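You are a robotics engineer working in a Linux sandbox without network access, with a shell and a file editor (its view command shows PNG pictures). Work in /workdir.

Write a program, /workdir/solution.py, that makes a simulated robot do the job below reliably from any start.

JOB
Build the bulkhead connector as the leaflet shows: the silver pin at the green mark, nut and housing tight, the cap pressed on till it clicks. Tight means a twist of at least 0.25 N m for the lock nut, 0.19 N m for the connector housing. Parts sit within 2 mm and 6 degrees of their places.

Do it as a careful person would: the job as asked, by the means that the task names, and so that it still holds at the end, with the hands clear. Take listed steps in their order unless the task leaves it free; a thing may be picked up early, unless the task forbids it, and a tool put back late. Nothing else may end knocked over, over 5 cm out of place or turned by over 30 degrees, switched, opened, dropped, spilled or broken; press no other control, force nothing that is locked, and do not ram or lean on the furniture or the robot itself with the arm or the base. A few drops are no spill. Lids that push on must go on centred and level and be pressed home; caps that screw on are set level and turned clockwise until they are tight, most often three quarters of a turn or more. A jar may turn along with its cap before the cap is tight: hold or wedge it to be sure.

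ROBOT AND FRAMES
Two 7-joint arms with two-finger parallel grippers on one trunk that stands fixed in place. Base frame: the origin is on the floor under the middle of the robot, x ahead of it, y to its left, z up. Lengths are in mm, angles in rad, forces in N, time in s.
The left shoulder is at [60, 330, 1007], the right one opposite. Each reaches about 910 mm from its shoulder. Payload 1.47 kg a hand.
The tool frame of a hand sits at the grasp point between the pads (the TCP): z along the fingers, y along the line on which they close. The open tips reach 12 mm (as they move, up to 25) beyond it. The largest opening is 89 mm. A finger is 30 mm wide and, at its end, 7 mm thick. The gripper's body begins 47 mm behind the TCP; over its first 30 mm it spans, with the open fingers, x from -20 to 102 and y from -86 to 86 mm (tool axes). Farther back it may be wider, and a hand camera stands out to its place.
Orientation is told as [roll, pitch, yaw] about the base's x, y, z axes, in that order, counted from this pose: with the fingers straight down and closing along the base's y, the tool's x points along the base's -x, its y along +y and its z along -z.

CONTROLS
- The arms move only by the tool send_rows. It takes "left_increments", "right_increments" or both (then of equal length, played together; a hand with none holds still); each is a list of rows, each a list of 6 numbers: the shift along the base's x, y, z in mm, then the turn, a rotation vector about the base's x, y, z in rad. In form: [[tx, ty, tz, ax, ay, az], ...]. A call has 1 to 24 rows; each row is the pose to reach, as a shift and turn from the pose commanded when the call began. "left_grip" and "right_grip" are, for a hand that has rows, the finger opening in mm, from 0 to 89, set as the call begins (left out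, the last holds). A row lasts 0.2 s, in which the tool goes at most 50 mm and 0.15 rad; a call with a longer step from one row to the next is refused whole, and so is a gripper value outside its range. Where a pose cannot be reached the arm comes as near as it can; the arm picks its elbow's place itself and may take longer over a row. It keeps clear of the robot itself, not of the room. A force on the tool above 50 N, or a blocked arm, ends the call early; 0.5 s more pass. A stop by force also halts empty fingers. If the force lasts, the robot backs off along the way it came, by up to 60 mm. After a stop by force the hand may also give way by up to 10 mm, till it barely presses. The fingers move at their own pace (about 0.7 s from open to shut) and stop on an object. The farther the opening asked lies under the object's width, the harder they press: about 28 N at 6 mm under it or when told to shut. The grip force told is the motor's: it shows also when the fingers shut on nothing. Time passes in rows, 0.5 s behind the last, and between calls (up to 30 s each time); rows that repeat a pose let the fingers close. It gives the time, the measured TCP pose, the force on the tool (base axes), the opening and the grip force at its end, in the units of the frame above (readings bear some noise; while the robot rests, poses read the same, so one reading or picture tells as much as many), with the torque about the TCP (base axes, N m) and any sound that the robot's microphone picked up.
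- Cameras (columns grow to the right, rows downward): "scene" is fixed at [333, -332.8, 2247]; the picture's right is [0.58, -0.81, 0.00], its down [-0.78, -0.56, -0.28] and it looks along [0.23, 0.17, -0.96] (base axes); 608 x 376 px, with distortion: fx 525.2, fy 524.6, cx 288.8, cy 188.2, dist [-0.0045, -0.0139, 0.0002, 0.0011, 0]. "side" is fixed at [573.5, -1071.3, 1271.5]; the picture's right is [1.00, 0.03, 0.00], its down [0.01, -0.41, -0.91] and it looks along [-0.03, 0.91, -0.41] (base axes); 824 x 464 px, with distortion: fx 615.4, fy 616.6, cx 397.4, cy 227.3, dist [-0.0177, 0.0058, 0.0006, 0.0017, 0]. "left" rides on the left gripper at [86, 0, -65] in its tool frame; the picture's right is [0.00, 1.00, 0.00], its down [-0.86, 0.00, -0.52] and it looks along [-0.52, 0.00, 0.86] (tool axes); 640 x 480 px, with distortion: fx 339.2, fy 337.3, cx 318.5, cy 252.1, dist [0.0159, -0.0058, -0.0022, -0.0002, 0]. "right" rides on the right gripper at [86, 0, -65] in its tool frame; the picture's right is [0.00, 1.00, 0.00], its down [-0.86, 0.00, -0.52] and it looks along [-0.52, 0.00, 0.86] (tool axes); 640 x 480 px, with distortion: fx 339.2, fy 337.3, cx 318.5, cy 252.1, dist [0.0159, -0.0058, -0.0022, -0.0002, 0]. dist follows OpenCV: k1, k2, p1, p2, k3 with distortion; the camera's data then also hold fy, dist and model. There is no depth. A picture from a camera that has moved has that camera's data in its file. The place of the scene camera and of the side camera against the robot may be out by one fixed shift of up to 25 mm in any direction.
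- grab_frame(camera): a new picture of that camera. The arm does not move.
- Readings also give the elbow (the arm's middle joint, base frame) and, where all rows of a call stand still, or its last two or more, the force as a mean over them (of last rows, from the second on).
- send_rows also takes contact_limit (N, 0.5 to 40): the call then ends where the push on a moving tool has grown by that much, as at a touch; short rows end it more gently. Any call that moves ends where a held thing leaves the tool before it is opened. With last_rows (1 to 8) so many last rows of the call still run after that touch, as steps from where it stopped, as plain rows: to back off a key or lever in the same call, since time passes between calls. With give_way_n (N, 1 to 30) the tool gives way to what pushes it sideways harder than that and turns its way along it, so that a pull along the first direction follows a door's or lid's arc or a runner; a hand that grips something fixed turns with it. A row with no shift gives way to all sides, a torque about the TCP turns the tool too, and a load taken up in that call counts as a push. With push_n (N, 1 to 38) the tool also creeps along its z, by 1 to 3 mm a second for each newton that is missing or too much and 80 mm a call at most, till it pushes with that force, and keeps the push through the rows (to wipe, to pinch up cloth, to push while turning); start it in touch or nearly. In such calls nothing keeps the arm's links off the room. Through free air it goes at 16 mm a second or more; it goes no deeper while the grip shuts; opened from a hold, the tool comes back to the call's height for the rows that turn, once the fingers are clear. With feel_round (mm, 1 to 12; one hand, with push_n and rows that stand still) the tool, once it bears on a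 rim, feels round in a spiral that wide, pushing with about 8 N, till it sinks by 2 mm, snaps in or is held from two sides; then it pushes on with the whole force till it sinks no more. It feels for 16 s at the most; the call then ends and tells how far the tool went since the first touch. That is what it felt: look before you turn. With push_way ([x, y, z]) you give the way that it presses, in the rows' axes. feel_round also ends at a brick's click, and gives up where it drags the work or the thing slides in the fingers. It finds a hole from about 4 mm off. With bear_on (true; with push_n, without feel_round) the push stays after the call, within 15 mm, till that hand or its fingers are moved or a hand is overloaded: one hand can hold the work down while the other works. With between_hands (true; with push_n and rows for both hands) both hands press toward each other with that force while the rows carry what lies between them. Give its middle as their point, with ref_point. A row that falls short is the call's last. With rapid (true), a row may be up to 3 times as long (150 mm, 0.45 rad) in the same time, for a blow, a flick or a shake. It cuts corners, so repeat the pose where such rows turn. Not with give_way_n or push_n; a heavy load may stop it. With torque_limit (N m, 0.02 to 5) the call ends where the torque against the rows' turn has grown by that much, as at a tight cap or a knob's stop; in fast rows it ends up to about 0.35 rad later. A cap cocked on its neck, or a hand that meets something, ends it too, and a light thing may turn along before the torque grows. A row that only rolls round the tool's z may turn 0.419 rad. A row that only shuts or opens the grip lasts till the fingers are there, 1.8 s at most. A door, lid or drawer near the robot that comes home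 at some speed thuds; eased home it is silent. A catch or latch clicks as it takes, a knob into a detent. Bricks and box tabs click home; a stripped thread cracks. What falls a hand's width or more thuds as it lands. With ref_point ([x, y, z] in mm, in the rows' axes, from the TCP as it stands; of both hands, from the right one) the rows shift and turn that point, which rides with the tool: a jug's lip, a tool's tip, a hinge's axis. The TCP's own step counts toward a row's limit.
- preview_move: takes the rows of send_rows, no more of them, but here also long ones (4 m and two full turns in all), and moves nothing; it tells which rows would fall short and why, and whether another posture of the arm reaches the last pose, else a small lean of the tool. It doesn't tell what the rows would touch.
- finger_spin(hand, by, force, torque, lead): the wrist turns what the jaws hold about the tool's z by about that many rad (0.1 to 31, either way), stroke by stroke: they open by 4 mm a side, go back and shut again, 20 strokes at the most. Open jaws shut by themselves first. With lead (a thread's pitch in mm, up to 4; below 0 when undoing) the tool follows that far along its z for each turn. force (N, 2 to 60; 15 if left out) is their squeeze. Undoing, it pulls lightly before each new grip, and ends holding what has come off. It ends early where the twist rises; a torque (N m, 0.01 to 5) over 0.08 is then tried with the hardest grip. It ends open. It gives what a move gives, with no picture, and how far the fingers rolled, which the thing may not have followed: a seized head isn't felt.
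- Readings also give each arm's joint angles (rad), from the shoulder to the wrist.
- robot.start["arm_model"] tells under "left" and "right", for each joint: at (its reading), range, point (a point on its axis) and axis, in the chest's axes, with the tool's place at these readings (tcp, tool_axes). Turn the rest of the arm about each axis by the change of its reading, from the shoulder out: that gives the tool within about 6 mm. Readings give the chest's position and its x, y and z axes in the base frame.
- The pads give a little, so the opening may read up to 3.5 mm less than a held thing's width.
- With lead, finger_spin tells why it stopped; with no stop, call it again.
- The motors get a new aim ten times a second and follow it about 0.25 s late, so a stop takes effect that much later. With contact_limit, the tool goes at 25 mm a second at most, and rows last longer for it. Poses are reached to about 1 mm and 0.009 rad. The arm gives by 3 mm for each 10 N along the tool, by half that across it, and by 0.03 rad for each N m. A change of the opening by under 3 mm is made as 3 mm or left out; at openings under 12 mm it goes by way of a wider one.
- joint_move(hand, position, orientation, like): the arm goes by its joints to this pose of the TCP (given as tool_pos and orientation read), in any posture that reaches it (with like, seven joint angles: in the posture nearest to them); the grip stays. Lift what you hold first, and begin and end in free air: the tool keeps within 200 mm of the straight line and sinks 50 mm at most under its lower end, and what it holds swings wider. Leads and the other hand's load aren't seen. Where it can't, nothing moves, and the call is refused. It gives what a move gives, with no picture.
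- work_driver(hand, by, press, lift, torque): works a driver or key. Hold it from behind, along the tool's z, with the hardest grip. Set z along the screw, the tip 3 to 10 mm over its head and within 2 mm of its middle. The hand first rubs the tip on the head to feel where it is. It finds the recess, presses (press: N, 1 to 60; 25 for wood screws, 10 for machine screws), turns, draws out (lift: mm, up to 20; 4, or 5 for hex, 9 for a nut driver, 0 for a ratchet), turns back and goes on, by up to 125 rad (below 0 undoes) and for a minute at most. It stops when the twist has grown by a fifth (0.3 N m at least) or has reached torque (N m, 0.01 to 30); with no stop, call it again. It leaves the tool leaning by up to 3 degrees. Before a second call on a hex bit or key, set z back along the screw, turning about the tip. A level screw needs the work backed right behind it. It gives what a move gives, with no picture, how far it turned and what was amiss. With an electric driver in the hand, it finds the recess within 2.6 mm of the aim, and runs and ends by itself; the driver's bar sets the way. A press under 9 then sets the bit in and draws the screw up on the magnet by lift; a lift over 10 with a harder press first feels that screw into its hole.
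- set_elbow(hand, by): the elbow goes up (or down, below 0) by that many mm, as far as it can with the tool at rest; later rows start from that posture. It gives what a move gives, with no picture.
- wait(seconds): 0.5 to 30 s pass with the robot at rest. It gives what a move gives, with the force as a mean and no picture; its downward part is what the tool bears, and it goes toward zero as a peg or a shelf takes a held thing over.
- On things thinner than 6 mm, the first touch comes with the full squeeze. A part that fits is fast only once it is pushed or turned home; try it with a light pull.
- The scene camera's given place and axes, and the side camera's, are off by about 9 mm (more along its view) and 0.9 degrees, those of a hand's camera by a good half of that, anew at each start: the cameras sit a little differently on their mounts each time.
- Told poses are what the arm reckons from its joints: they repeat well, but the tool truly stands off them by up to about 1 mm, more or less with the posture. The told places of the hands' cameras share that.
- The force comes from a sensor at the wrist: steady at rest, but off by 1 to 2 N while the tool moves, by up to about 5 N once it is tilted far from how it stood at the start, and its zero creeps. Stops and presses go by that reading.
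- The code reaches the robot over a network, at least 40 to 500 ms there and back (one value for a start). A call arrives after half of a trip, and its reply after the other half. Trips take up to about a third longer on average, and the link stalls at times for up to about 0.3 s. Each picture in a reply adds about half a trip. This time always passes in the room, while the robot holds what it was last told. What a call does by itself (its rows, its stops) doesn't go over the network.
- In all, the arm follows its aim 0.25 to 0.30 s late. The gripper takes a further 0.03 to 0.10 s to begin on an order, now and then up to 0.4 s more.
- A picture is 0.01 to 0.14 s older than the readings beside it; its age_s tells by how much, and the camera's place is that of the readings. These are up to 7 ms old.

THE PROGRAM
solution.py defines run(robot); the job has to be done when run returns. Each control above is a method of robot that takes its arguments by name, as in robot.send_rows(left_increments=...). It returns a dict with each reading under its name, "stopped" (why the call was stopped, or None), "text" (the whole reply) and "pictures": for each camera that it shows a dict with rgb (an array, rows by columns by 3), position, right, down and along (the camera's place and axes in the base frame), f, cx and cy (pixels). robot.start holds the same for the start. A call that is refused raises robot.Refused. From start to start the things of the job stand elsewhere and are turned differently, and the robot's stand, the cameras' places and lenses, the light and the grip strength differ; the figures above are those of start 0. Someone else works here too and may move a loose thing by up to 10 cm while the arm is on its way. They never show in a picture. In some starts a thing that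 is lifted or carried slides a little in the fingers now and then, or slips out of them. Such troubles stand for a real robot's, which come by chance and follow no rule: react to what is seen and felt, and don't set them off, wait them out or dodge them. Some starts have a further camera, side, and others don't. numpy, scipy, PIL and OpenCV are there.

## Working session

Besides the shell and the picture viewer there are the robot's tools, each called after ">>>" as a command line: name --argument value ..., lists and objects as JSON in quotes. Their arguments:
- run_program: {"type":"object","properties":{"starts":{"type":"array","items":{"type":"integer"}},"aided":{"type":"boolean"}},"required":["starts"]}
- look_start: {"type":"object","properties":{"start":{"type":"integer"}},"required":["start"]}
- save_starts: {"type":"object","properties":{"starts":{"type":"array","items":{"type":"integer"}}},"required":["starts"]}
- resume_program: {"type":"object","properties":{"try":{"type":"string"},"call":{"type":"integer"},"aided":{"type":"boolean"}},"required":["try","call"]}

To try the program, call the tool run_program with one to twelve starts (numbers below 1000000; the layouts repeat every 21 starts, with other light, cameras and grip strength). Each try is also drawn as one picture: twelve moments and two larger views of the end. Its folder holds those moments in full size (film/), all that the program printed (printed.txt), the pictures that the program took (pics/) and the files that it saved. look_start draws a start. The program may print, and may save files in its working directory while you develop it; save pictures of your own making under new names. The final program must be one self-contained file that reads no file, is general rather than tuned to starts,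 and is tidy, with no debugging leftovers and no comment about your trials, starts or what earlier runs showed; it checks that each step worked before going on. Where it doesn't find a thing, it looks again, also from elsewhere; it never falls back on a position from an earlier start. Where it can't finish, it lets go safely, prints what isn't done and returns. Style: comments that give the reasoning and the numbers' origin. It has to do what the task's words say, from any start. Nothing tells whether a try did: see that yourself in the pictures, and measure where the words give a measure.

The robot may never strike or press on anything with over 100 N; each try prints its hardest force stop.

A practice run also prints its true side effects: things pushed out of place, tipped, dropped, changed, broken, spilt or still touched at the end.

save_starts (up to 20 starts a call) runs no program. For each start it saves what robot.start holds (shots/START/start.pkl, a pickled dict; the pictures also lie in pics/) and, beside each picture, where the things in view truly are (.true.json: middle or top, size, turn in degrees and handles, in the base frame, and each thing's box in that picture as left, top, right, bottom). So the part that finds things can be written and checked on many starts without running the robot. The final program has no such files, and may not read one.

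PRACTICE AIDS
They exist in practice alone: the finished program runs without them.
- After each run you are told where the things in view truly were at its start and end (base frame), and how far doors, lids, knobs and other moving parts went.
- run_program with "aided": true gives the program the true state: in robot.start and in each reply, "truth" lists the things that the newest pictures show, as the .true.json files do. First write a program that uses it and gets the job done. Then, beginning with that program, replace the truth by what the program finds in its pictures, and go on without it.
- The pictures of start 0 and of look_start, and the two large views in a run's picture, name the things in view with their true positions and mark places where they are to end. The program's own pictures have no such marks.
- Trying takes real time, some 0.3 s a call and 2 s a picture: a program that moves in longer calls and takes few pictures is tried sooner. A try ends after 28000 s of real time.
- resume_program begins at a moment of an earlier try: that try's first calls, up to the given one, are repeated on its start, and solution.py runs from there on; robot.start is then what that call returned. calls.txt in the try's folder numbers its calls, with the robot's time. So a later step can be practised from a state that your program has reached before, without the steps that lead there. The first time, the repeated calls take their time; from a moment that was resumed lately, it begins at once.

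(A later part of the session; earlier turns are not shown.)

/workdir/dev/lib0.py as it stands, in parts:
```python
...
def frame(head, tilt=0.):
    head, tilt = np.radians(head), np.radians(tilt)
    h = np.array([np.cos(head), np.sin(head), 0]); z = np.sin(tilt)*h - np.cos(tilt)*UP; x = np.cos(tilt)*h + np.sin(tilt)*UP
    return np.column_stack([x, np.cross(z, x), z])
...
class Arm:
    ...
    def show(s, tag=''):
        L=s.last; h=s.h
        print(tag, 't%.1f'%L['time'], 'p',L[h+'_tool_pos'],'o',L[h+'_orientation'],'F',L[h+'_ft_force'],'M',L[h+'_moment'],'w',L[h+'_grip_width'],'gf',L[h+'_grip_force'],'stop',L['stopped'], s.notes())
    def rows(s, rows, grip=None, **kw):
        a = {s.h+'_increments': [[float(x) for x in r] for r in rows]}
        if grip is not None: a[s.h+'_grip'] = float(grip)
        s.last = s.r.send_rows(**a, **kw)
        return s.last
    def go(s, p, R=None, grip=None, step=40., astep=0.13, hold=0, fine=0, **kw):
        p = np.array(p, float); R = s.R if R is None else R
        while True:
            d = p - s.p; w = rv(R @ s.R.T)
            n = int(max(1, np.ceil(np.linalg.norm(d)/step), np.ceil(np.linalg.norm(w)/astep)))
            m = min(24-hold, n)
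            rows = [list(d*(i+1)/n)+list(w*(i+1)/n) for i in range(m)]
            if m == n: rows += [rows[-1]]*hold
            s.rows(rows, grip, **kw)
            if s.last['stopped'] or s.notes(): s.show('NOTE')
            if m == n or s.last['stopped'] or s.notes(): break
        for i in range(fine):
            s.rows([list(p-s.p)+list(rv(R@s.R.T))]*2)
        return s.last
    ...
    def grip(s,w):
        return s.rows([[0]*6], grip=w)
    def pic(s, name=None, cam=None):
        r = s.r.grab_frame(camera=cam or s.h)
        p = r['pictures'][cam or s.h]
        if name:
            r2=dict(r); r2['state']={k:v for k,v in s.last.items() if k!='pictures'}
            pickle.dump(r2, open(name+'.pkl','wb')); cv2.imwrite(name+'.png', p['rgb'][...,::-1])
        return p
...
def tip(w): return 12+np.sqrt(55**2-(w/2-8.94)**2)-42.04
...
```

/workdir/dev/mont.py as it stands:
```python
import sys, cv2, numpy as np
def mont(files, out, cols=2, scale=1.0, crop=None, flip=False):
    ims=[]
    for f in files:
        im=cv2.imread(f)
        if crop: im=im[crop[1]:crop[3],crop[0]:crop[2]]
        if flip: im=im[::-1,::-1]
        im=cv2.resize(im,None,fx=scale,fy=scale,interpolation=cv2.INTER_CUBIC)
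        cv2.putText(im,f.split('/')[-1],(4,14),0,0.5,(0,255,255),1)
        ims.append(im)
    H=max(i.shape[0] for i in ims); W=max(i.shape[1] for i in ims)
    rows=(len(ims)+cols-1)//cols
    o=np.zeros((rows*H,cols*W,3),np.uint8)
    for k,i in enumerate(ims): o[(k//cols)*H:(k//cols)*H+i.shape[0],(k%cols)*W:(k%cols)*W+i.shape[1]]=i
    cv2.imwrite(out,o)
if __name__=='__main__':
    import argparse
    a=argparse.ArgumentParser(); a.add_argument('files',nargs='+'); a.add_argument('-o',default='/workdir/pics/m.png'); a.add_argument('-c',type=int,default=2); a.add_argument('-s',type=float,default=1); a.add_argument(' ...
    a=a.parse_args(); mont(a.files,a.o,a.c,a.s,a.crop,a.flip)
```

```bash
cd /workdir; P=$(ls -d runs/*|tail -1); cut -c1-400 $P/printed.txt; python3 dev/mont.py $P/a[0123].png $P/n[456].png --crop 180 150 540 430 -s 1.35 -c 4 -o pics/m.png
```

```text
   TRUTH flange gasket [665.0, 0.0, 806.0] [58.0, 58.0, 4.0] yaw -92.0 tilt 7 [800.0, 811.0] {}
NOTE t128.3 p [664.4, 23.1, 813.8] o [-0.147, 0.433, 3.074] F [0.2, -0.4, 0.7] M [0.05, 0.06, 0.01] w 4.0 gf 25.3 stop stopped in row 13 (left hand): the force on the tool changed by as much as was asked; the commanded pose now lies on the row's line, as far along as the tool got ["stopped in row 13 (left hand): the force on the tool changed by as much as was asked; the commanded pose now lies on 
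down t128.3 p [664.4, 23.1, 813.8] o [-0.147, 0.433, 3.074] F [0.2, -0.4, 0.7] M [0.05, 0.06, 0.01] w 4.0 gf 25.3 stop stopped in row 13 (left hand): the force on the tool changed by as much as was asked; the commanded pose now lies on the row's line, as far along as the tool got ["stopped in row 13 (left hand): the force on the tool changed by as much as was asked; the commanded pose now lies on 
   TRUTH flange gasket [664.0, 0.0, 784.0] [58.0, 58.0, 4.0] yaw -92.0 tilt 7 [778.0, 789.0] {}
   TRUTH flange gasket [665.0, 0.0, 772.0] [58.0, 58.0, 4.0] yaw -92.0 tilt 13 [764.0, 781.0] {}
   TRUTH flange gasket [665.0, 0.0, 772.0] [58.0, 58.0, 4.0] yaw -92.0 tilt 13 [764.0, 781.0] {}
   TRUTH connector shell [665.0, 0.0, 763.0] [62.0, 62.0, 43.0] yaw -90.0 tilt 0 [742.0, 785.0] {}
at nut t137.2 p [761.5, 368.5, 762.7] o [-0.004, 0.0, 3.14] F [0.0, 0.2, 0.3] M [-0.02, 0.0, 0.0] w 72.0 gf 0.0 stop None []
grip t138.8 p [761.6, 368.5, 762.9] o [-0.004, 0.0, 3.141] F [0.0, 0.2, 0.5] M [-0.03, 0.0, 0.0] w 57.6 gf 27.4 stop None []
over t144.7 p [665.3, 0.2, 813.2] o [-0.004, 0.0, 3.14] F [0.0, 0.0, -0.1] M [0.01, 0.0, -0.01] w 57.6 gf 27.2 stop None []
down t147.0 p [664.6, 0.1, 799.1] o [-0.004, -0.002, 3.141] F [0.1, 0.1, 0.8] M [-0.02, 0.04, 0.0] w 57.6 gf 27.8 stop stopped in row 9 (left hand): the force on the tool changed by as much as was asked; the commanded pose now lies on the row's line, as far along as the tool got ["stopped in row 9 (left hand): the force on the tool changed by as much as was asked; the commanded pose now lies on th
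   TRUTH flange gasket [665.0, 1.0, 766.0] [58.0, 58.0, 4.0] yaw -92.0 tilt 0 [764.0, 768.0] {}
   TRUTH lock nut [665.0, 1.0, 780.0] [57.0, 57.0, 9.0] yaw 20.0 tilt 0 [776.0, 785.0] {}
spin t155.5 p [665.0, -0.3, 798.3] o [0.003, 0.0, 0.138] F [-0.1, 0.1, 0.3] M [0.0, -0.01, 0.0] w 71.2 gf 0.1 stop None ['fingers rolled: 3.002', 'strokes: 2']
   TRUTH flange gasket [665.0, 1.0, 766.0] [58.0, 58.0, 4.0] yaw -92.0 tilt 0 [764.0, 768.0] {}
   TRUTH lock nut [665.0, 0.0, 780.0] [57.0, 57.0, 9.0] yaw -152.0 tilt 0 [775.0, 784.0] {}
   TRUTH connector shell [665.0, 0.0, 763.0] [62.0, 62.0, 43.0] yaw -91.0 tilt 0 [742.0, 785.0] {}
spin t177.3 p [664.7, -0.2, 798.2] o [0.005, -0.007, 0.285] F [0.0, -0.1, 0.4] M [0.02, 0.0, 0.0] w 71.2 gf 0.1 stop None ['fingers rolled: 3.002', 'strokes: 3']
   TRUTH flange gasket [665.0, 1.0, 766.0] [58.0, 58.0, 4.0] yaw -92.0 tilt 0 [764.0, 768.0] {}
   TRUTH lock nut [665.0, 0.0, 779.0] [57.0, 57.0, 9.0] yaw 37.0 tilt 0 [774.0, 783.0] {}
   TRUTH connector shell [665.0, 0.0, 763.0] [62.0, 62.0, 43.0] yaw -91.0 tilt 0 [742.0, 785.0] {}
```

View /workdir/pics/m.png

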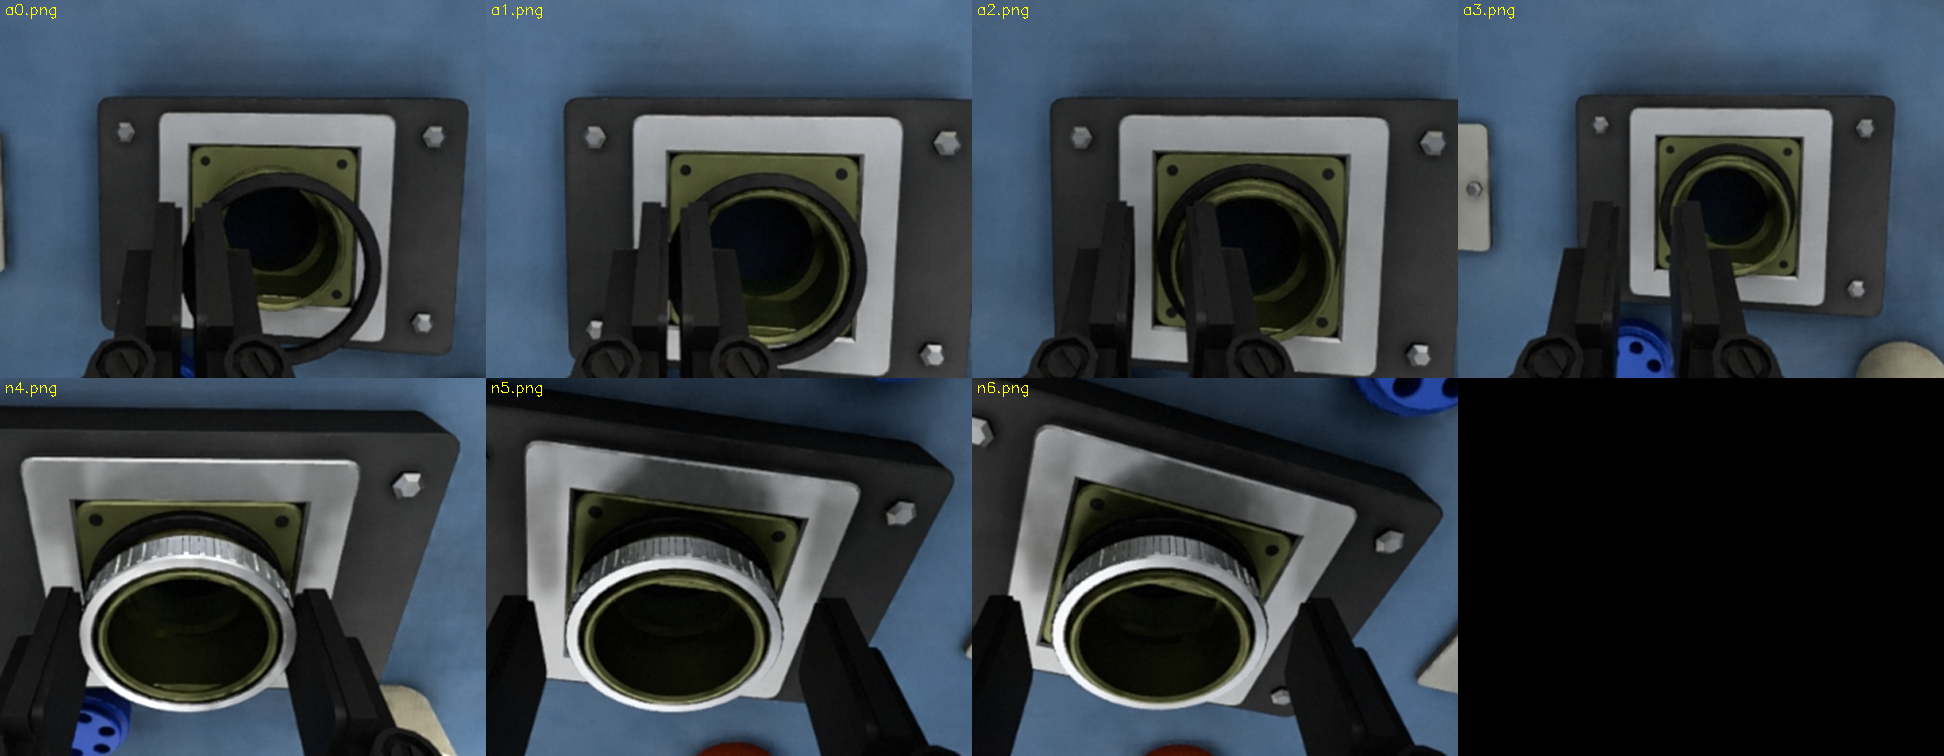

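```bash
cd /workdir; sed -i "s/'stop',L\['stopped'\], s.notes())/'stop',(L['stopped'] or '')[:90], [n[:200] for n in s.notes() if not n.startswith('stopped')])/; s/if s.last\['stopped'\] or s.notes(): s.show('NOTE')/if s.notes() and not s.last['stopped']: s.show('NOTE')/" dev/lib0.py; tail -1 runs/008_start0/calls.txt; cat > dev/ex6.py <<'EOF'
def run(robot):
    L = Arm(robot,'left'); L.last=robot.wait(seconds=.5)
    for i in range(5):
        L.last=robot.finger_spin(hand='left',by=6.28,force=15,torque=0.35,lead=2.); L.show('spin'); L.pic('n%d'%i,'nut','gasket','shell')
        print({k:v for k,v in L.last.items() if not k.startswith(('left_','right_','chest')) and k not in('text','truth','pictures')}, L.last['left_joint angles'])
        if L.last.get('fingers rolled',7)<6: break
EOF
cat dev/lib0.py dev/ex6.py > solution.py
```

```text
105 177.4 s grab_frame
```

>>> resume_program --try "runs/008_start0" --call 105 --aided true

```text
start 0: the program ran to its end; ended at 255 s after 7 calls; force stops 0; side effects: none; picture: runs/009_start0/film.png
truly, at the start (base frame, mm): flange gasket middle [665.0, 170.0, 756.0], turned -90.0 degrees; lower insert middle [575.0, -86.0, 755.0], turned -26.0 degrees; earth pin middle [685.0, -185.0, 787.0], turned -90.0 degrees; contact pin middle [685.0, -221.0, 785.0], turned -90.0 degrees; contact pin middle [645.0, -149.0, 785.0], turned -90.0 degrees; contact pin middle [645.0, -185.0, 785.0], turned -90.0 degrees; contact pin middle [645.0, -221.0, 785.0], turned -90.0 degrees; contact pin middle [685.0, -149.0, 785.0], turned -90.0 degrees; seal disc middle [792.0, 49.0, 744.0], turned -162.0 degrees; upper insert middle [577.0, 45.0, 747.0], turned 46.0 degrees; coding ring middle [763.0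, -415.0, 745.0], turned -46.0 degrees; lock nut middle [762.0, 369.0, 745.0], turned 20.0 degrees; connector housing middle [805.0, -127.0, 770.0], turned -54.0 degrees; dust cap middle [731.0, -304.0, 747.0], turned 42.0 degrees; connector shell middle [665.0, 0.0, 763.0], turned -90.0 degrees
truly, at the end (base frame, mm): flange gasket middle [665.0, 0.0, 766.0], turned -90.0 degrees; lower insert middle [575.0, -86.0, 755.0], turned -26.0 degrees; earth pin middle [685.0, -185.0, 787.0], turned -90.0 degrees; contact pin middle [685.0, -221.0, 785.0], turned -90.0 degrees; contact pin middle [645.0, -149.0, 785.0], turned -90.0 degrees; contact pin middle [645.0, -185.0, 785.0], turned -90.0 degrees; contact pin middle [645.0, -221.0, 785.0], turned -90.0 degrees; contact pin middle [685.0, -149.0, 785.0], turned -90.0 degrees; seal disc middle [792.0, 49.0, 744.0], turned -162.0 degrees; upper insert middle [577.0, 45.0, 747.0], turned 46.0 degrees; coding ring middle [763.0, -415.0, 745.0], turned -46.0 degrees; lock nut middle [665.0, 0.0, 774.0], turned -6.0 degrees; connector housing middle [805.0, -127.0, 770.0], turned -54.0 degrees; dust cap middle [731.0, -304.0, 747.0], turned 42.0 degrees; connector shell middle [665.0, 0.0, 763.0], turned -89.0 degrees; connector leaflet middle [1015.0, -19.0, 873.0], turned -78.0 degrees
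spin t205.1 p [665.5, 0.2, 798.3] o [-0.003, -0.007, 0.279] F [0.0, 0.1, 0.4] M [0.01, 0.01, -0.01] w 71.2 gf 0.0 stop  ['fingers rolled: 6.283', 'strokes: 3']
   TRUTH flange gasket [665.0, 0.0, 766.0] [58.0, 58.0, 4.0] yaw -93.0 tilt 0 [764.0, 768.0] {}
   TRUTH lock nut [665.0, 0.0, 777.0] [57.0, 57.0, 9.0] yaw 34.0 tilt 0 [772.0, 781.0] {}
   TRUTH connector shell [665.0, 0.0, 763.0] [62.0, 62.0, 43.0] yaw -91.0 tilt 0 [742.0, 785.0] {}
{'stopped': None, 'time': 205.1, 'fingers rolled': 6.283, 'strokes': 3} [0.258, 1.016, 0.44, 1.058, -0.412, 1.138, -2.183]
spin t232.6 p [664.6, 0.1, 797.9] o [-0.01, -0.005, 0.287] F [0.1, 0.4, 0.5] M [-0.05, 0.02, -0.01] w 71.2 gf 0.1 stop  ['fingers rolled: 6.283', 'strokes: 3']
   TRUTH flange gasket [665.0, 0.0, 766.0] [58.0, 58.0, 4.0] yaw -93.0 tilt 0 [764.0, 768.0] {}
   TRUTH lock nut [665.0, 0.0, 775.0] [57.0, 57.0, 9.0] yaw 34.0 tilt 0 [770.0, 779.0] {}
   TRUTH connector shell [665.0, 0.0, 763.0] [62.0, 62.0, 43.0] yaw -91.0 tilt 0 [742.0, 785.0] {}
{'stopped': None, 'time': 232.6, 'fingers rolled': 6.283, 'strokes': 3} [0.246, 1.012, 0.452, 1.075, -0.419, 1.127, -2.173]
spin t254.4 p [664.4, 0.3, 803.0] o [0.0, 0.016, 2.518] F [0.0, 0.3, 0.4] M [-0.04, 0.01, -0.03] w 71.5 gf 0.0 stop the twist at the wrist rose to the torque asked for ['fingers rolled: 0.75', 'strokes: 3']
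   TRUTH flange gasket [665.0, 0.0, 766.0] [58.0, 58.0, 4.0] yaw -90.0 tilt 0 [764.0, 768.0] {}
   TRUTH lock nut [665.0, 0.0, 774.0] [57.0, 57.0, 9.0] yaw -6.0 tilt 0 [770.0, 779.0] {}
   TRUTH connector shell [665.0, 0.0, 763.0] [62.0, 62.0, 43.0] yaw -89.0 tilt 0 [742.0, 785.0] {}
{'stopped': 'the twist at the wrist rose to the torque asked for', 'time': 254.4, 'fingers rolled': 0.75, 'strokes': 3} [0.459, 0.949, 0.07, 1.094, -0.063, 1.084, -0.096]
```

```bash
cd /workdir; P=$(ls -d runs/*|tail -1); cut -c1-600 $P/printed.txt; tail -1 $P/calls.txt
```

```text
spin t205.1 p [665.5, 0.2, 798.3] o [-0.003, -0.007, 0.279] F [0.0, 0.1, 0.4] M [0.01, 0.01, -0.01] w 71.2 gf 0.0 stop  ['fingers rolled: 6.283', 'strokes: 3']
   TRUTH flange gasket [665.0, 0.0, 766.0] [58.0, 58.0, 4.0] yaw -93.0 tilt 0 [764.0, 768.0] {}
   TRUTH lock nut [665.0, 0.0, 777.0] [57.0, 57.0, 9.0] yaw 34.0 tilt 0 [772.0, 781.0] {}
   TRUTH connector shell [665.0, 0.0, 763.0] [62.0, 62.0, 43.0] yaw -91.0 tilt 0 [742.0, 785.0] {}
{'stopped': None, 'time': 205.1, 'fingers rolled': 6.283, 'strokes': 3} [0.258, 1.016, 0.44, 1.058, -0.412, 1.138, -2.183]
spin t232.6 p [664.6, 0.1, 797.9] o [-0.01, -0.005, 0.287] F [0.1, 0.4, 0.5] M [-0.05, 0.02, -0.01] w 71.2 gf 0.1 stop  ['fingers rolled: 6.283', 'strokes: 3']
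   TRUTH flange gasket [665.0, 0.0, 766.0] [58.0, 58.0, 4.0] yaw -93.0 tilt 0 [764.0, 768.0] {}
   TRUTH lock nut [665.0, 0.0, 775.0] [57.0, 57.0, 9.0] yaw 34.0 tilt 0 [770.0, 779.0] {}
   TRUTH connector shell [665.0, 0.0, 763.0] [62.0, 62.0, 43.0] yaw -91.0 tilt 0 [742.0, 785.0] {}
{'stopped': None, 'time': 232.6, 'fingers rolled': 6.283, 'strokes': 3} [0.246, 1.012, 0.452, 1.075, -0.419, 1.127, -2.173]
spin t254.4 p [664.4, 0.3, 803.0] o [0.0, 0.016, 2.518] F [0.0, 0.3, 0.4] M [-0.04, 0.01, -0.03] w 71.5 gf 0.0 stop the twist at the wrist rose to the torque asked for ['fingers rolled: 0.75', 'strokes: 3']
   TRUTH flange gasket [665.0, 0.0, 766.0] [58.0, 58.0, 4.0] yaw -90.0 tilt 0 [764.0, 768.0] {}
   TRUTH lock nut [665.0, 0.0, 774.0] [57.0, 57.0, 9.0] yaw -6.0 tilt 0 [770.0, 779.0] {}
   TRUTH connector shell [665.0, 0.0, 763.0] [62.0, 62.0, 43.0] yaw -89.0 tilt 0 [742.0, 785.0] {}
{'stopped': 'the twist at the wrist rose to the torque asked for', 'time': 254.4, 'fingers rolled': 0.75, 'strokes': 3} [0.459, 0.949, 0.07, 1.094, -0.063, 1.084, -0.096]
112 254.5 s grab_frame
```

```bash
cd /workdir; cat > dev/ex7.py <<'EOF'
def run(robot):
    L = Arm(robot,'left'); L.last=robot.wait(seconds=.5)
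    L.go([665,0,770.5+tip(57)],frame(10,0),fine=1); L.show()
    L.grip(45); L.show('grip')
    for i in range(16):
        L.rows([[0,0,0,0,0,-0.015]]*3); L.show('t%d'%i)
        if i%3==2: L.pic(None,'nut','shell')
    for i in range(10):
        L.rows([[0,0,0,0,0,-0.05]]*3); L.show('u%d'%i)
        if i%3==2: L.pic(None,'nut','shell')
EOF
cat dev/lib0.py dev/ex7.py > solution.py
```

```text
(no output)
```

>>> resume_program --try "runs/009_start0" --call 112 --aided true

```text
start 0: the program ran to its end; ended at 294 s after 38 calls; force stops 0; side effects: bk nut is still touched; picture: runs/010_start0/film.png
truly, at the start (base frame, mm): flange gasket middle [665.0, 170.0, 756.0], turned -90.0 degrees; lower insert middle [575.0, -86.0, 755.0], turned -26.0 degrees; earth pin middle [685.0, -185.0, 787.0], turned -90.0 degrees; contact pin middle [685.0, -221.0, 785.0], turned -90.0 degrees; contact pin middle [645.0, -149.0, 785.0], turned -90.0 degrees; contact pin middle [645.0, -185.0, 785.0], turned -90.0 degrees; contact pin middle [645.0, -221.0, 785.0], turned -90.0 degrees; contact pin middle [685.0, -149.0, 785.0], turned -90.0 degrees; seal disc middle [792.0, 49.0, 744.0], turned -162.0 degrees; upper insert middle [577.0, 45.0, 747.0], turned 46.0 degrees; coding ring middle [763.0, -415.0, 745.0], turned -46.0 degrees; lock nut middle [762.0, 369.0, 745.0], turned 20.0 degrees; connector housing middle [805.0, -127.0, 770.0], turned -54.0 degrees; dust cap middle [731.0, -304.0, 747.0], turned 42.0 degrees; connector shell middle [665.0, 0.0, 763.0], turned -90.0 degrees
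truly, at the end (base frame, mm): flange gasket middle [665.0, 0.0, 766.0], turned -91.0 degrees; lower insert middle [575.0, -86.0, 755.0], turned -26.0 degrees; earth pin middle [685.0, -185.0, 787.0], turned -90.0 degrees; contact pin middle [685.0, -221.0, 785.0], turned -90.0 degrees; contact pin middle [645.0, -149.0, 785.0], turned -90.0 degrees; contact pin middle [645.0, -185.0, 785.0], turned -90.0 degrees; contact pin middle [645.0, -221.0, 785.0], turned -90.0 degrees; contact pin middle [685.0, -149.0, 785.0], turned -90.0 degrees; seal disc middle [792.0, 49.0, 744.0], turned -162.0 degrees; upper insert middle [577.0, 45.0, 747.0], turned 46.0 degrees; coding ring middle [763.0, -415.0, 745.0], turned -46.0 degrees; lock nut middle [665.0, 0.0, 774.0], turned -49.0 degrees; connector housing middle [805.0, -127.0, 770.0], turned -54.0 degrees; dust cap middle [731.0, -304.0, 747.0], turned 42.0 degrees; connector shell middle [665.0, 0.0, 764.0], turned -90.0 degrees; connector leaflet middle [1015.0, -19.0, 873.0], turned -78.0 degrees
 -90.0 tilt 0 [742.0, 785.0] {}
t12 t277.2 p [664.9, -0.4, 791.9] o [0.004, -0.002, 3.122] F [2.5, 1.0, 0.3] M [-0.01, 0.0, 0.03] w 57.3 gf 27.9 stop  []
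t13 t278.4 p [664.9, -0.5, 791.9] o [0.004, -0.003, 3.107] F [1.0, 0.6, 0.4] M [-0.01, 0.06, 0.03] w 57.3 gf 27.8 stop  []
t14 t279.7 p [664.9, -0.5, 791.8] o [0.004, -0.003, 3.089] F [0.6, 0.2, 0.5] M [0.01, 0.04, 0.01] w 57.3 gf 27.7 stop  []
   TRUTH lock nut [665.0, 0.0, 774.0] [57.0, 57.0, 9.0] yaw -20.0 tilt 0 [770.0, 779.0] {}
   TRUTH connector shell [665.0, 0.0, 763.0] [62.0, 62.0, 43.0] yaw -90.0 tilt 0 [742.0, 785.0] {}
t15 t281.1 p [665.0, -0.5, 791.8] o [0.003, -0.004, 3.074] F [0.2, 0.3, 0.5] M [-0.02, 0.01, 0.04] w 57.3 gf 27.9 stop  []
u0 t282.3 p [664.9, -0.5, 791.9] o [0.003, -0.001, 3.028] F [2.4, 0.9, 0.4] M [-0.01, -0.02, 0.03] w 57.3 gf 27.5 stop  []
u1 t283.5 p [664.9, -0.5, 791.8] o [0.004, -0.002, 2.979] F [0.8, 0.5, 0.3] M [-0.02, 0.02, 0.0] w 57.3 gf 28.0 stop  []
u2 t284.8 p [664.9, -0.6, 791.8] o [0.004, -0.004, 2.925] F [0.2, 0.1, 0.4] M [0.0, 0.03, 0.01] w 57.3 gf 28.0 stop  []
   TRUTH lock nut [665.0, 0.0, 774.0] [57.0, 57.0, 9.0] yaw -29.0 tilt 0 [770.0, 779.0] {}
   TRUTH connector shell [665.0, 0.0, 763.0] [62.0, 62.0, 43.0] yaw -90.0 tilt 0 [742.0, 785.0] {}
u3 t286.1 p [665.0, -0.5, 791.8] o [0.004, -0.004, 2.876] F [0.2, 0.3, 0.3] M [-0.03, -0.01, 0.01] w 57.3 gf 27.7 stop  []
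u4 t287.4 p [665.0, -0.5, 791.8] o [0.004, -0.002, 2.828] F [2.4, 1.1, 0.5] M [-0.01, -0.03, 0.03] w 57.3 gf 28.3 stop  []
u5 t288.6 p [665.0, -0.5, 791.8] o [0.004, -0.002, 2.777] F [0.9, 0.6, 0.4] M [-0.01, 0.03, 0.01] w 57.3 gf 27.7 stop  []
   TRUTH lock nut [665.0, 0.0, 774.0] [57.0, 57.0, 9.0] yaw -38.0 tilt 0 [770.0, 779.0] {}
   TRUTH connector shell [665.0, 0.0, 764.0] [62.0, 62.0, 43.0] yaw -90.0 tilt 0 [742.0, 785.0] {}
u6 t290.0 p [665.0, -0.6, 791.7] o [0.003, -0.002, 2.727] F [0.5, 0.1, 0.4] M [-0.01, 0.04, 0.0] w 57.3 gf 27.9 stop  []
u7 t291.2 p [665.1, -0.5, 791.7] o [0.004, -0.002, 2.677] F [0.5, 0.0, 0.5] M [0.03, 0.05, 0.03] w 57.3 gf 28.3 stop  []
u8 t292.4 p [665.0, -0.6, 791.7] o [0.004, -0.002, 2.629] F [2.4, 1.1, 0.4] M [-0.03, -0.03, 0.03] w 57.3 gf 28.3 stop  []
   TRUTH lock nut [665.0, 0.0, 774.0] [57.0, 57.0, 9.0] yaw -46.0 tilt 0 [770.0, 779.0] {}
   TRUTH connector shell [665.0, 0.0, 764.0] [62.0, 62.0, 43.0] yaw -90.0 tilt 0 [742.0, 785.0] {}
u9 t293.8 p [665.0, -0.6, 791.7] o [0.003, -0.002, 2.576] F [0.8, 0.6, 0.4] M [-0.03, 0.05, 0.0] w 57.3 gf 27.5 stop  []
```

```bash
cd /workdir; P=$(ls -d runs/*|tail -1); cut -c1-300 $P/printed.txt; tail -1 $P/calls.txt
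```

```text
 t258.7 p [665.1, -0.7, 791.4] o [0.0, 0.002, -2.968] F [-0.2, 0.2, 0.4] M [-0.03, -0.02, -0.02] w 71.5 gf 0.0 stop  []
grip t260.5 p [665.0, -0.4, 791.9] o [0.004, -0.005, -2.965] F [0.5, 1.4, 0.7] M [-0.01, 0.0, 0.03] w 57.3 gf 27.5 stop  []
t0 t261.8 p [664.9, -0.4, 791.9] o [0.004, -0.003, -2.981] F [2.4, 1.4, 0.5] M [-0.01, -0.01, 0.02] w 57.3 gf 28.1 stop  []
t1 t263.0 p [664.9, -0.4, 791.9] o [0.004, -0.005, -2.998] F [0.6, 0.8, 2.7] M [-0.01, 0.02, 0.01] w 57.3 gf 27.6 stop  []
t2 t264.2 p [664.9, -0.4, 791.9] o [0.004, -0.004, -3.016] F [2.7, 0.5, 1.1] M [-0.03, 0.0, 0.03] w 57.3 gf 27.6 stop  []
   TRUTH lock nut [665.0, 0.0, 774.0] [57.0, 57.0, 9.0] yaw -9.0 tilt 0 [770.0, 779.0] {}
   TRUTH connector shell [665.0, 0.0, 764.0] [62.0, 62.0, 43.0] yaw -90.0 tilt 0 [742.0, 785.0] {}
t3 t265.6 p [664.9, -0.4, 791.9] o [0.004, -0.006, -3.025] F [0.9, 0.1, 0.9] M [-0.01, 0.0, 0.01] w 57.3 gf 27.5 stop  []
t4 t266.9 p [664.9, -0.4, 791.9] o [0.003, -0.003, -3.043] F [2.6, 0.8, 0.4] M [-0.04, -0.02, 0.03] w 57.3 gf 27.9 stop  []
t5 t268.1 p [664.9, -0.4, 791.9] o [0.003, -0.004, -3.059] F [0.8, 0.2, 0.5] M [0.0, 0.03, 0.03] w 57.3 gf 27.4 stop  []
   TRUTH lock nut [665.0, 0.0, 774.0] [57.0, 57.0, 9.0] yaw -12.0 tilt 0 [770.0, 779.0] {}
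   TRUTH connector shell [665.0, 0.0, 764.0] [62.0, 62.0, 43.0] yaw -90.0 tilt 0 [742.0, 785.0] {}
t6 t269.5 p [664.9, -0.4, 791.9] o [0.004, -0.004, -3.07] F [0.3, 0.2, 0.5] M [-0.03, 0.02, 0.04] w 57.3 gf 27.3 stop  []
t7 t270.7 p [664.9, -0.4, 791.9] o [0.004, -0.003, -3.086] F [2.5, 0.9, 0.5] M [-0.02, -0.02, 0.03] w 57.3 gf 28.1 stop  []
t8 t272.0 p [664.9, -0.4, 791.9] o [0.004, -0.004, -3.107] F [0.7, 0.6, 0.5] M [-0.02, 0.02, 0.02] w 57.3 gf 27.8 stop  []
   TRUTH lock nut [665.0, 0.0, 774.0] [57.0, 57.0, 9.0] yaw -15.0 tilt 0 [770.0, 779.0] {}
   TRUTH connector shell [665.0, 0.0, 764.0] [62.0, 62.0, 43.0] yaw -90.0 tilt 0 [742.0, 785.0] {}
t9 t273.4 p [664.9, -0.4, 791.9] o [0.003, -0.003, -3.117] F [0.6, 0.5, 0.3] M [-0.03, 0.05, 0.02] w 57.3 gf 28.2 stop  []
t10 t274.6 p [664.9, -0.5, 791.8] o [0.004, -0.004, -3.133] F [0.3, 0.4, 0.5] M [-0.03, 0.03, 0.02] w 57.3 gf 28.5 stop  []
t11 t275.8 p [664.9, -0.5, 791.8] o [0.003, -0.004, 3.133] F [0.4, 0.3, 0.3] M [-0.02, 0.03, 0.02] w 57.3 gf 28.1 stop  []
   TRUTH lock nut [665.0, 0.0, 774.0] [57.0, 57.0, 9.0] yaw -17.0 tilt 0 [770.0, 779.0] {}
   TRUTH connector shell [665.0, 0.0, 763.0] [62.0, 62.0, 43.0] yaw -90.0 tilt 0 [742.0, 785.0] {}
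t12 t277.2 p [664.9, -0.4, 791.9] o [0.004, -0.002, 3.122] F [2.5, 1.0, 0.3] M [-0.01, 0.0, 0.03] w 57.3 gf 27.9 stop  []
t13 t278.4 p [664.9, -0.5, 791.9] o [0.004, -0.003, 3.107] F [1.0, 0.6, 0.4] M [-0.01, 0.06, 0.03] w 57.3 gf 27.8 stop  []
t14 t279.7 p [664.9, -0.5, 791.8] o [0.004, -0.003, 3.089] F [0.6, 0.2, 0.5] M [0.01, 0.04, 0.01] w 57.3 gf 27.7 stop  []
   TRUTH lock nut [665.0, 0.0, 774.0] [57.0, 57.0, 9.0] yaw -20.0 tilt 0 [770.0, 779.0] {}
   TRUTH connector shell [665.0, 0.0, 763.0] [62.0, 62.0, 43.0] yaw -90.0 tilt 0 [742.0, 785.0] {}
t15 t281.1 p [665.0, -0.5, 791.8] o [0.003, -0.004, 3.074] F [0.2, 0.3, 0.5] M [-0.02, 0.01, 0.04] w 57.3 gf 27.9 stop  []
u0 t282.3 p [664.9, -0.5, 791.9] o [0.003, -0.001, 3.028] F [2.4, 0.9, 0.4] M [-0.01, -0.02, 0.03] w 57.3 gf 27.5 stop  []
u1 t283.5 p [664.9, -0.5, 791.8] o [0.004, -0.002, 2.979] F [0.8, 0.5, 0.3] M [-0.02, 0.02, 0.0] w 57.3 gf 28.0 stop  []
u2 t284.8 p [664.9, -0.6, 791.8] o [0.004, -0.004, 2.925] F [0.2, 0.1, 0.4] M [0.0, 0.03, 0.01] w 57.3 gf 28.0 stop  []
   TRUTH lock nut [665.0, 0.0, 774.0] [57.0, 57.0, 9.0] yaw -29.0 tilt 0 [770.0, 779.0] {}
   TRUTH connector shell [665.0, 0.0, 763.0] [62.0, 62.0, 43.0] yaw -90.0 tilt 0 [742.0, 785.0] {}
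u3 t286.1 p [665.0, -0.5, 791.8] o [0.004, -0.004, 2.876] F [0.2, 0.3, 0.3] M [-0.03, -0.01, 0.01] w 57.3 gf 27.7 stop  []
u4 t287.4 p [665.0, -0.5, 791.8] o [0.004, -0.002, 2.828] F [2.4, 1.1, 0.5] M [-0.01, -0.03, 0.03] w 57.3 gf 28.3 stop  []
u5 t288.6 p [665.0, -0.5, 791.8] o [0.004, -0.002, 2.777] F [0.9, 0.6, 0.4] M [-0.01, 0.03, 0.01] w 57.3 gf 27.7 stop  []
   TRUTH lock nut [665.0, 0.0, 774.0] [57.0, 57.0, 9.0] yaw -38.0 tilt 0 [770.0, 779.0] {}
   TRUTH connector shell [665.0, 0.0, 764.0] [62.0, 62.0, 43.0] yaw -90.0 tilt 0 [742.0, 785.0] {}
u6 t290.0 p [665.0, -0.6, 791.7] o [0.003, -0.002, 2.727] F [0.5, 0.1, 0.4] M [-0.01, 0.04, 0.0] w 57.3 gf 27.9 stop  []
u7 t291.2 p [665.1, -0.5, 791.7] o [0.004, -0.002, 2.677] F [0.5, 0.0, 0.5] M [0.03, 0.05, 0.03] w 57.3 gf 28.3 stop  []
u8 t292.4 p [665.0, -0.6, 791.7] o [0.004, -0.002, 2.629] F [2.4, 1.1, 0.4] M [-0.03, -0.03, 0.03] w 57.3 gf 28.3 stop  []
   TRUTH lock nut [665.0, 0.0, 774.0] [57.0, 57.0, 9.0] yaw -46.0 tilt 0 [770.0, 779.0] {}
   TRUTH connector shell [665.0, 0.0, 764.0] [62.0, 62.0, 43.0] yaw -90.0 tilt 0 [742.0, 785.0] {}
u9 t293.8 p [665.0, -0.6, 791.7] o [0.003, -0.002, 2.576] F [0.8, 0.6, 0.4] M [-0.03, 0.05, 0.0] w 57.3 gf 27.5 stop  []
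150 293.8 s send_rows
```

```bash
cd /workdir; ls; ls dev runs; cat dev/lib0.py; cat dev/ex7.py
```

```text
dev
pics
runs
shots
solution.py
start0
dev:
ex1.py
ex2.py
ex3.py
ex4.py
ex5.py
ex6.py
ex7.py
lib0.py
mont.py
mount_r0.npy
t1.py
t2.py
t3.py
truth.py
vis0.py

runs:
003_start0
004_start0
005_start0
006_start0
007_start0
008_start0
009_start0
010_start0
import numpy as np, cv2, pickle
from scipy.spatial.transform import Rotation as Rot
R0 = np.diag([-1., 1., -1.])
UP = np.array([0,0,1.])
SH = {'left':np.array([60,330,1007.]),'right':np.array([60,-330,1007.])}
def rpy(o): return Rot.from_euler('xyz', o).as_matrix() @ R0
def frame(head, tilt=0.):
    head, tilt = np.radians(head), np.radians(tilt)
    h = np.array([np.cos(head), np.sin(head), 0]); z = np.sin(tilt)*h - np.cos(tilt)*UP; x = np.cos(tilt)*h + np.sin(tilt)*UP
    return np.column_stack([x, np.cross(z, x), z])
def rv(R): return Rot.from_matrix(R).as_rotvec()
def mat(w): return Rot.from_rotvec(w).as_matrix()
class Arm:
    def __init__(s, robot, hand):
        s.r = robot; s.h = hand
        s.last = robot.start; s.n=0
    def radial(s,p): d=np.array(p)[:2]-SH[s.h][:2]; return np.degrees(np.arctan2(d[1],d[0]))
    @property
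    def p(s): return np.array(s.last[s.h+'_tool_pos'])
    @property
    def R(s): return rpy(s.last[s.h+'_orientation'])
    @property
    def F(s): return np.array(s.last[s.h+'_ft_force'])
    @property
    def M(s): return np.array(s.last[s.h+'_moment'])
    @property
    def w(s): return s.last[s.h+'_grip_width']
    def notes(s):
        return [l for l in s.last['text'].split('\n') if not l.startswith(('left_','right_','chest','time:')) and 'joints allow' not in l]
    def show(s, tag=''):
        L=s.last; h=s.h
        print(tag, 't%.1f'%L['time'], 'p',L[h+'_tool_pos'],'o',L[h+'_orientation'],'F',L[h+'_ft_force'],'M',L[h+'_moment'],'w',L[h+'_grip_width'],'gf',L[h+'_grip_force'],'stop',(L['stopped'] or '')[:90], [n[:200] for n in s.notes() if not n.startswith('stopped')])
    def rows(s, rows, grip=None, **kw):
        a = {s.h+'_increments': [[float(x) for x in r] for r in rows]}
        if grip is not None: a[s.h+'_grip'] = float(grip)
        s.last = s.r.send_rows(**a, **kw)
        return s.last
    def go(s, p, R=None, grip=None, step=40., astep=0.13, hold=0, fine=0, **kw):
        p = np.array(p, float); R = s.R if R is None else R
        while True:
            d = p - s.p; w = rv(R @ s.R.T)
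            n = int(max(1, np.ceil(np.linalg.norm(d)/step), np.ceil(np.linalg.norm(w)/astep)))
            m = min(24-hold, n)
            rows = [list(d*(i+1)/n)+list(w*(i+1)/n) for i in range(m)]
            if m == n: rows += [rows[-1]]*hold
            s.rows(rows, grip, **kw)
            if s.notes() and not s.last['stopped']: s.show('NOTE')
            if m == n or s.last['stopped'] or s.notes(): break
        for i in range(fine):
            s.rows([list(p-s.p)+list(rv(R@s.R.T))]*2)
        return s.last
    def shift(s, d, n=1, hold=0, **kw):
        d=np.r_[d,np.zeros(6-len(d))]
        return s.rows([d*(i+1)/n for i in range(n)]+[d]*hold, **kw)
    def grip(s,w):
        return s.rows([[0]*6], grip=w)
    def pic(s, name=None, cam=None):
        r = s.r.grab_frame(camera=cam or s.h)
        p = r['pictures'][cam or s.h]
        if name:
            r2=dict(r); r2['state']={k:v for k,v in s.last.items() if k!='pictures'}
            pickle.dump(r2, open(name+'.pkl','wb')); cv2.imwrite(name+'.png', p['rgb'][...,::-1])
        return p
    def turn_out(s, p):
        sg = 1
        s.go(s.p, frame(180+sg*100)); s.go(p, frame(s.radial(p)))
    def cam_at(s, target, dist, head, tilt, **kw):
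        R = frame(head, tilt); along = R@np.array([-0.517,0,0.856])
        c = np.array(target,float) - along*dist
        return s.go(c - R@np.array([86,0,-65.]), R, **kw)

def tip(w): return 12+np.sqrt(55**2-(w/2-8.94)**2)-42.04
def tr(a,*names):
    for t in a.last.get('truth',[]):
        if any(n in t['name'] for n in names): print('   TRUTH',t['name'],t['centre'],t['size'],'yaw',t['yaw'],'tilt',t['tilt'],t['foot_top_z'],{k:v for k,v in t.items() if k not in('name','centre','size','yaw','tilt','foot_top_z','box')})
_pic=Arm.pic
def pic2(s,name=None,*names,cam=None):
    r = s.r.grab_frame(camera=cam or s.h)
    r2=dict(r); r2['state']={k:v for k,v in s.last.items() if k!='pictures'}
    p=r['pictures'][cam or s.h]
    if name: pickle.dump(r2, open(name+'.pkl','wb')); cv2.imwrite(name+'.png', p['rgb'][...,::-1])
    class A: last=r
    tr(A,*names)
    return p
Arm.pic=pic2
def run(robot):
    L = Arm(robot,'left'); L.last=robot.wait(seconds=.5)
    L.go([665,0,770.5+tip(57)],frame(10,0),fine=1); L.show()
    L.grip(45); L.show('grip')
    for i in range(16):
        L.rows([[0,0,0,0,0,-0.015]]*3); L.show('t%d'%i)
        if i%3==2: L.pic(None,'nut','shell')
    for i in range(10):
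        L.rows([[0,0,0,0,0,-0.05]]*3); L.show('u%d'%i)
        if i%3==2: L.pic(None,'nut','shell')
```

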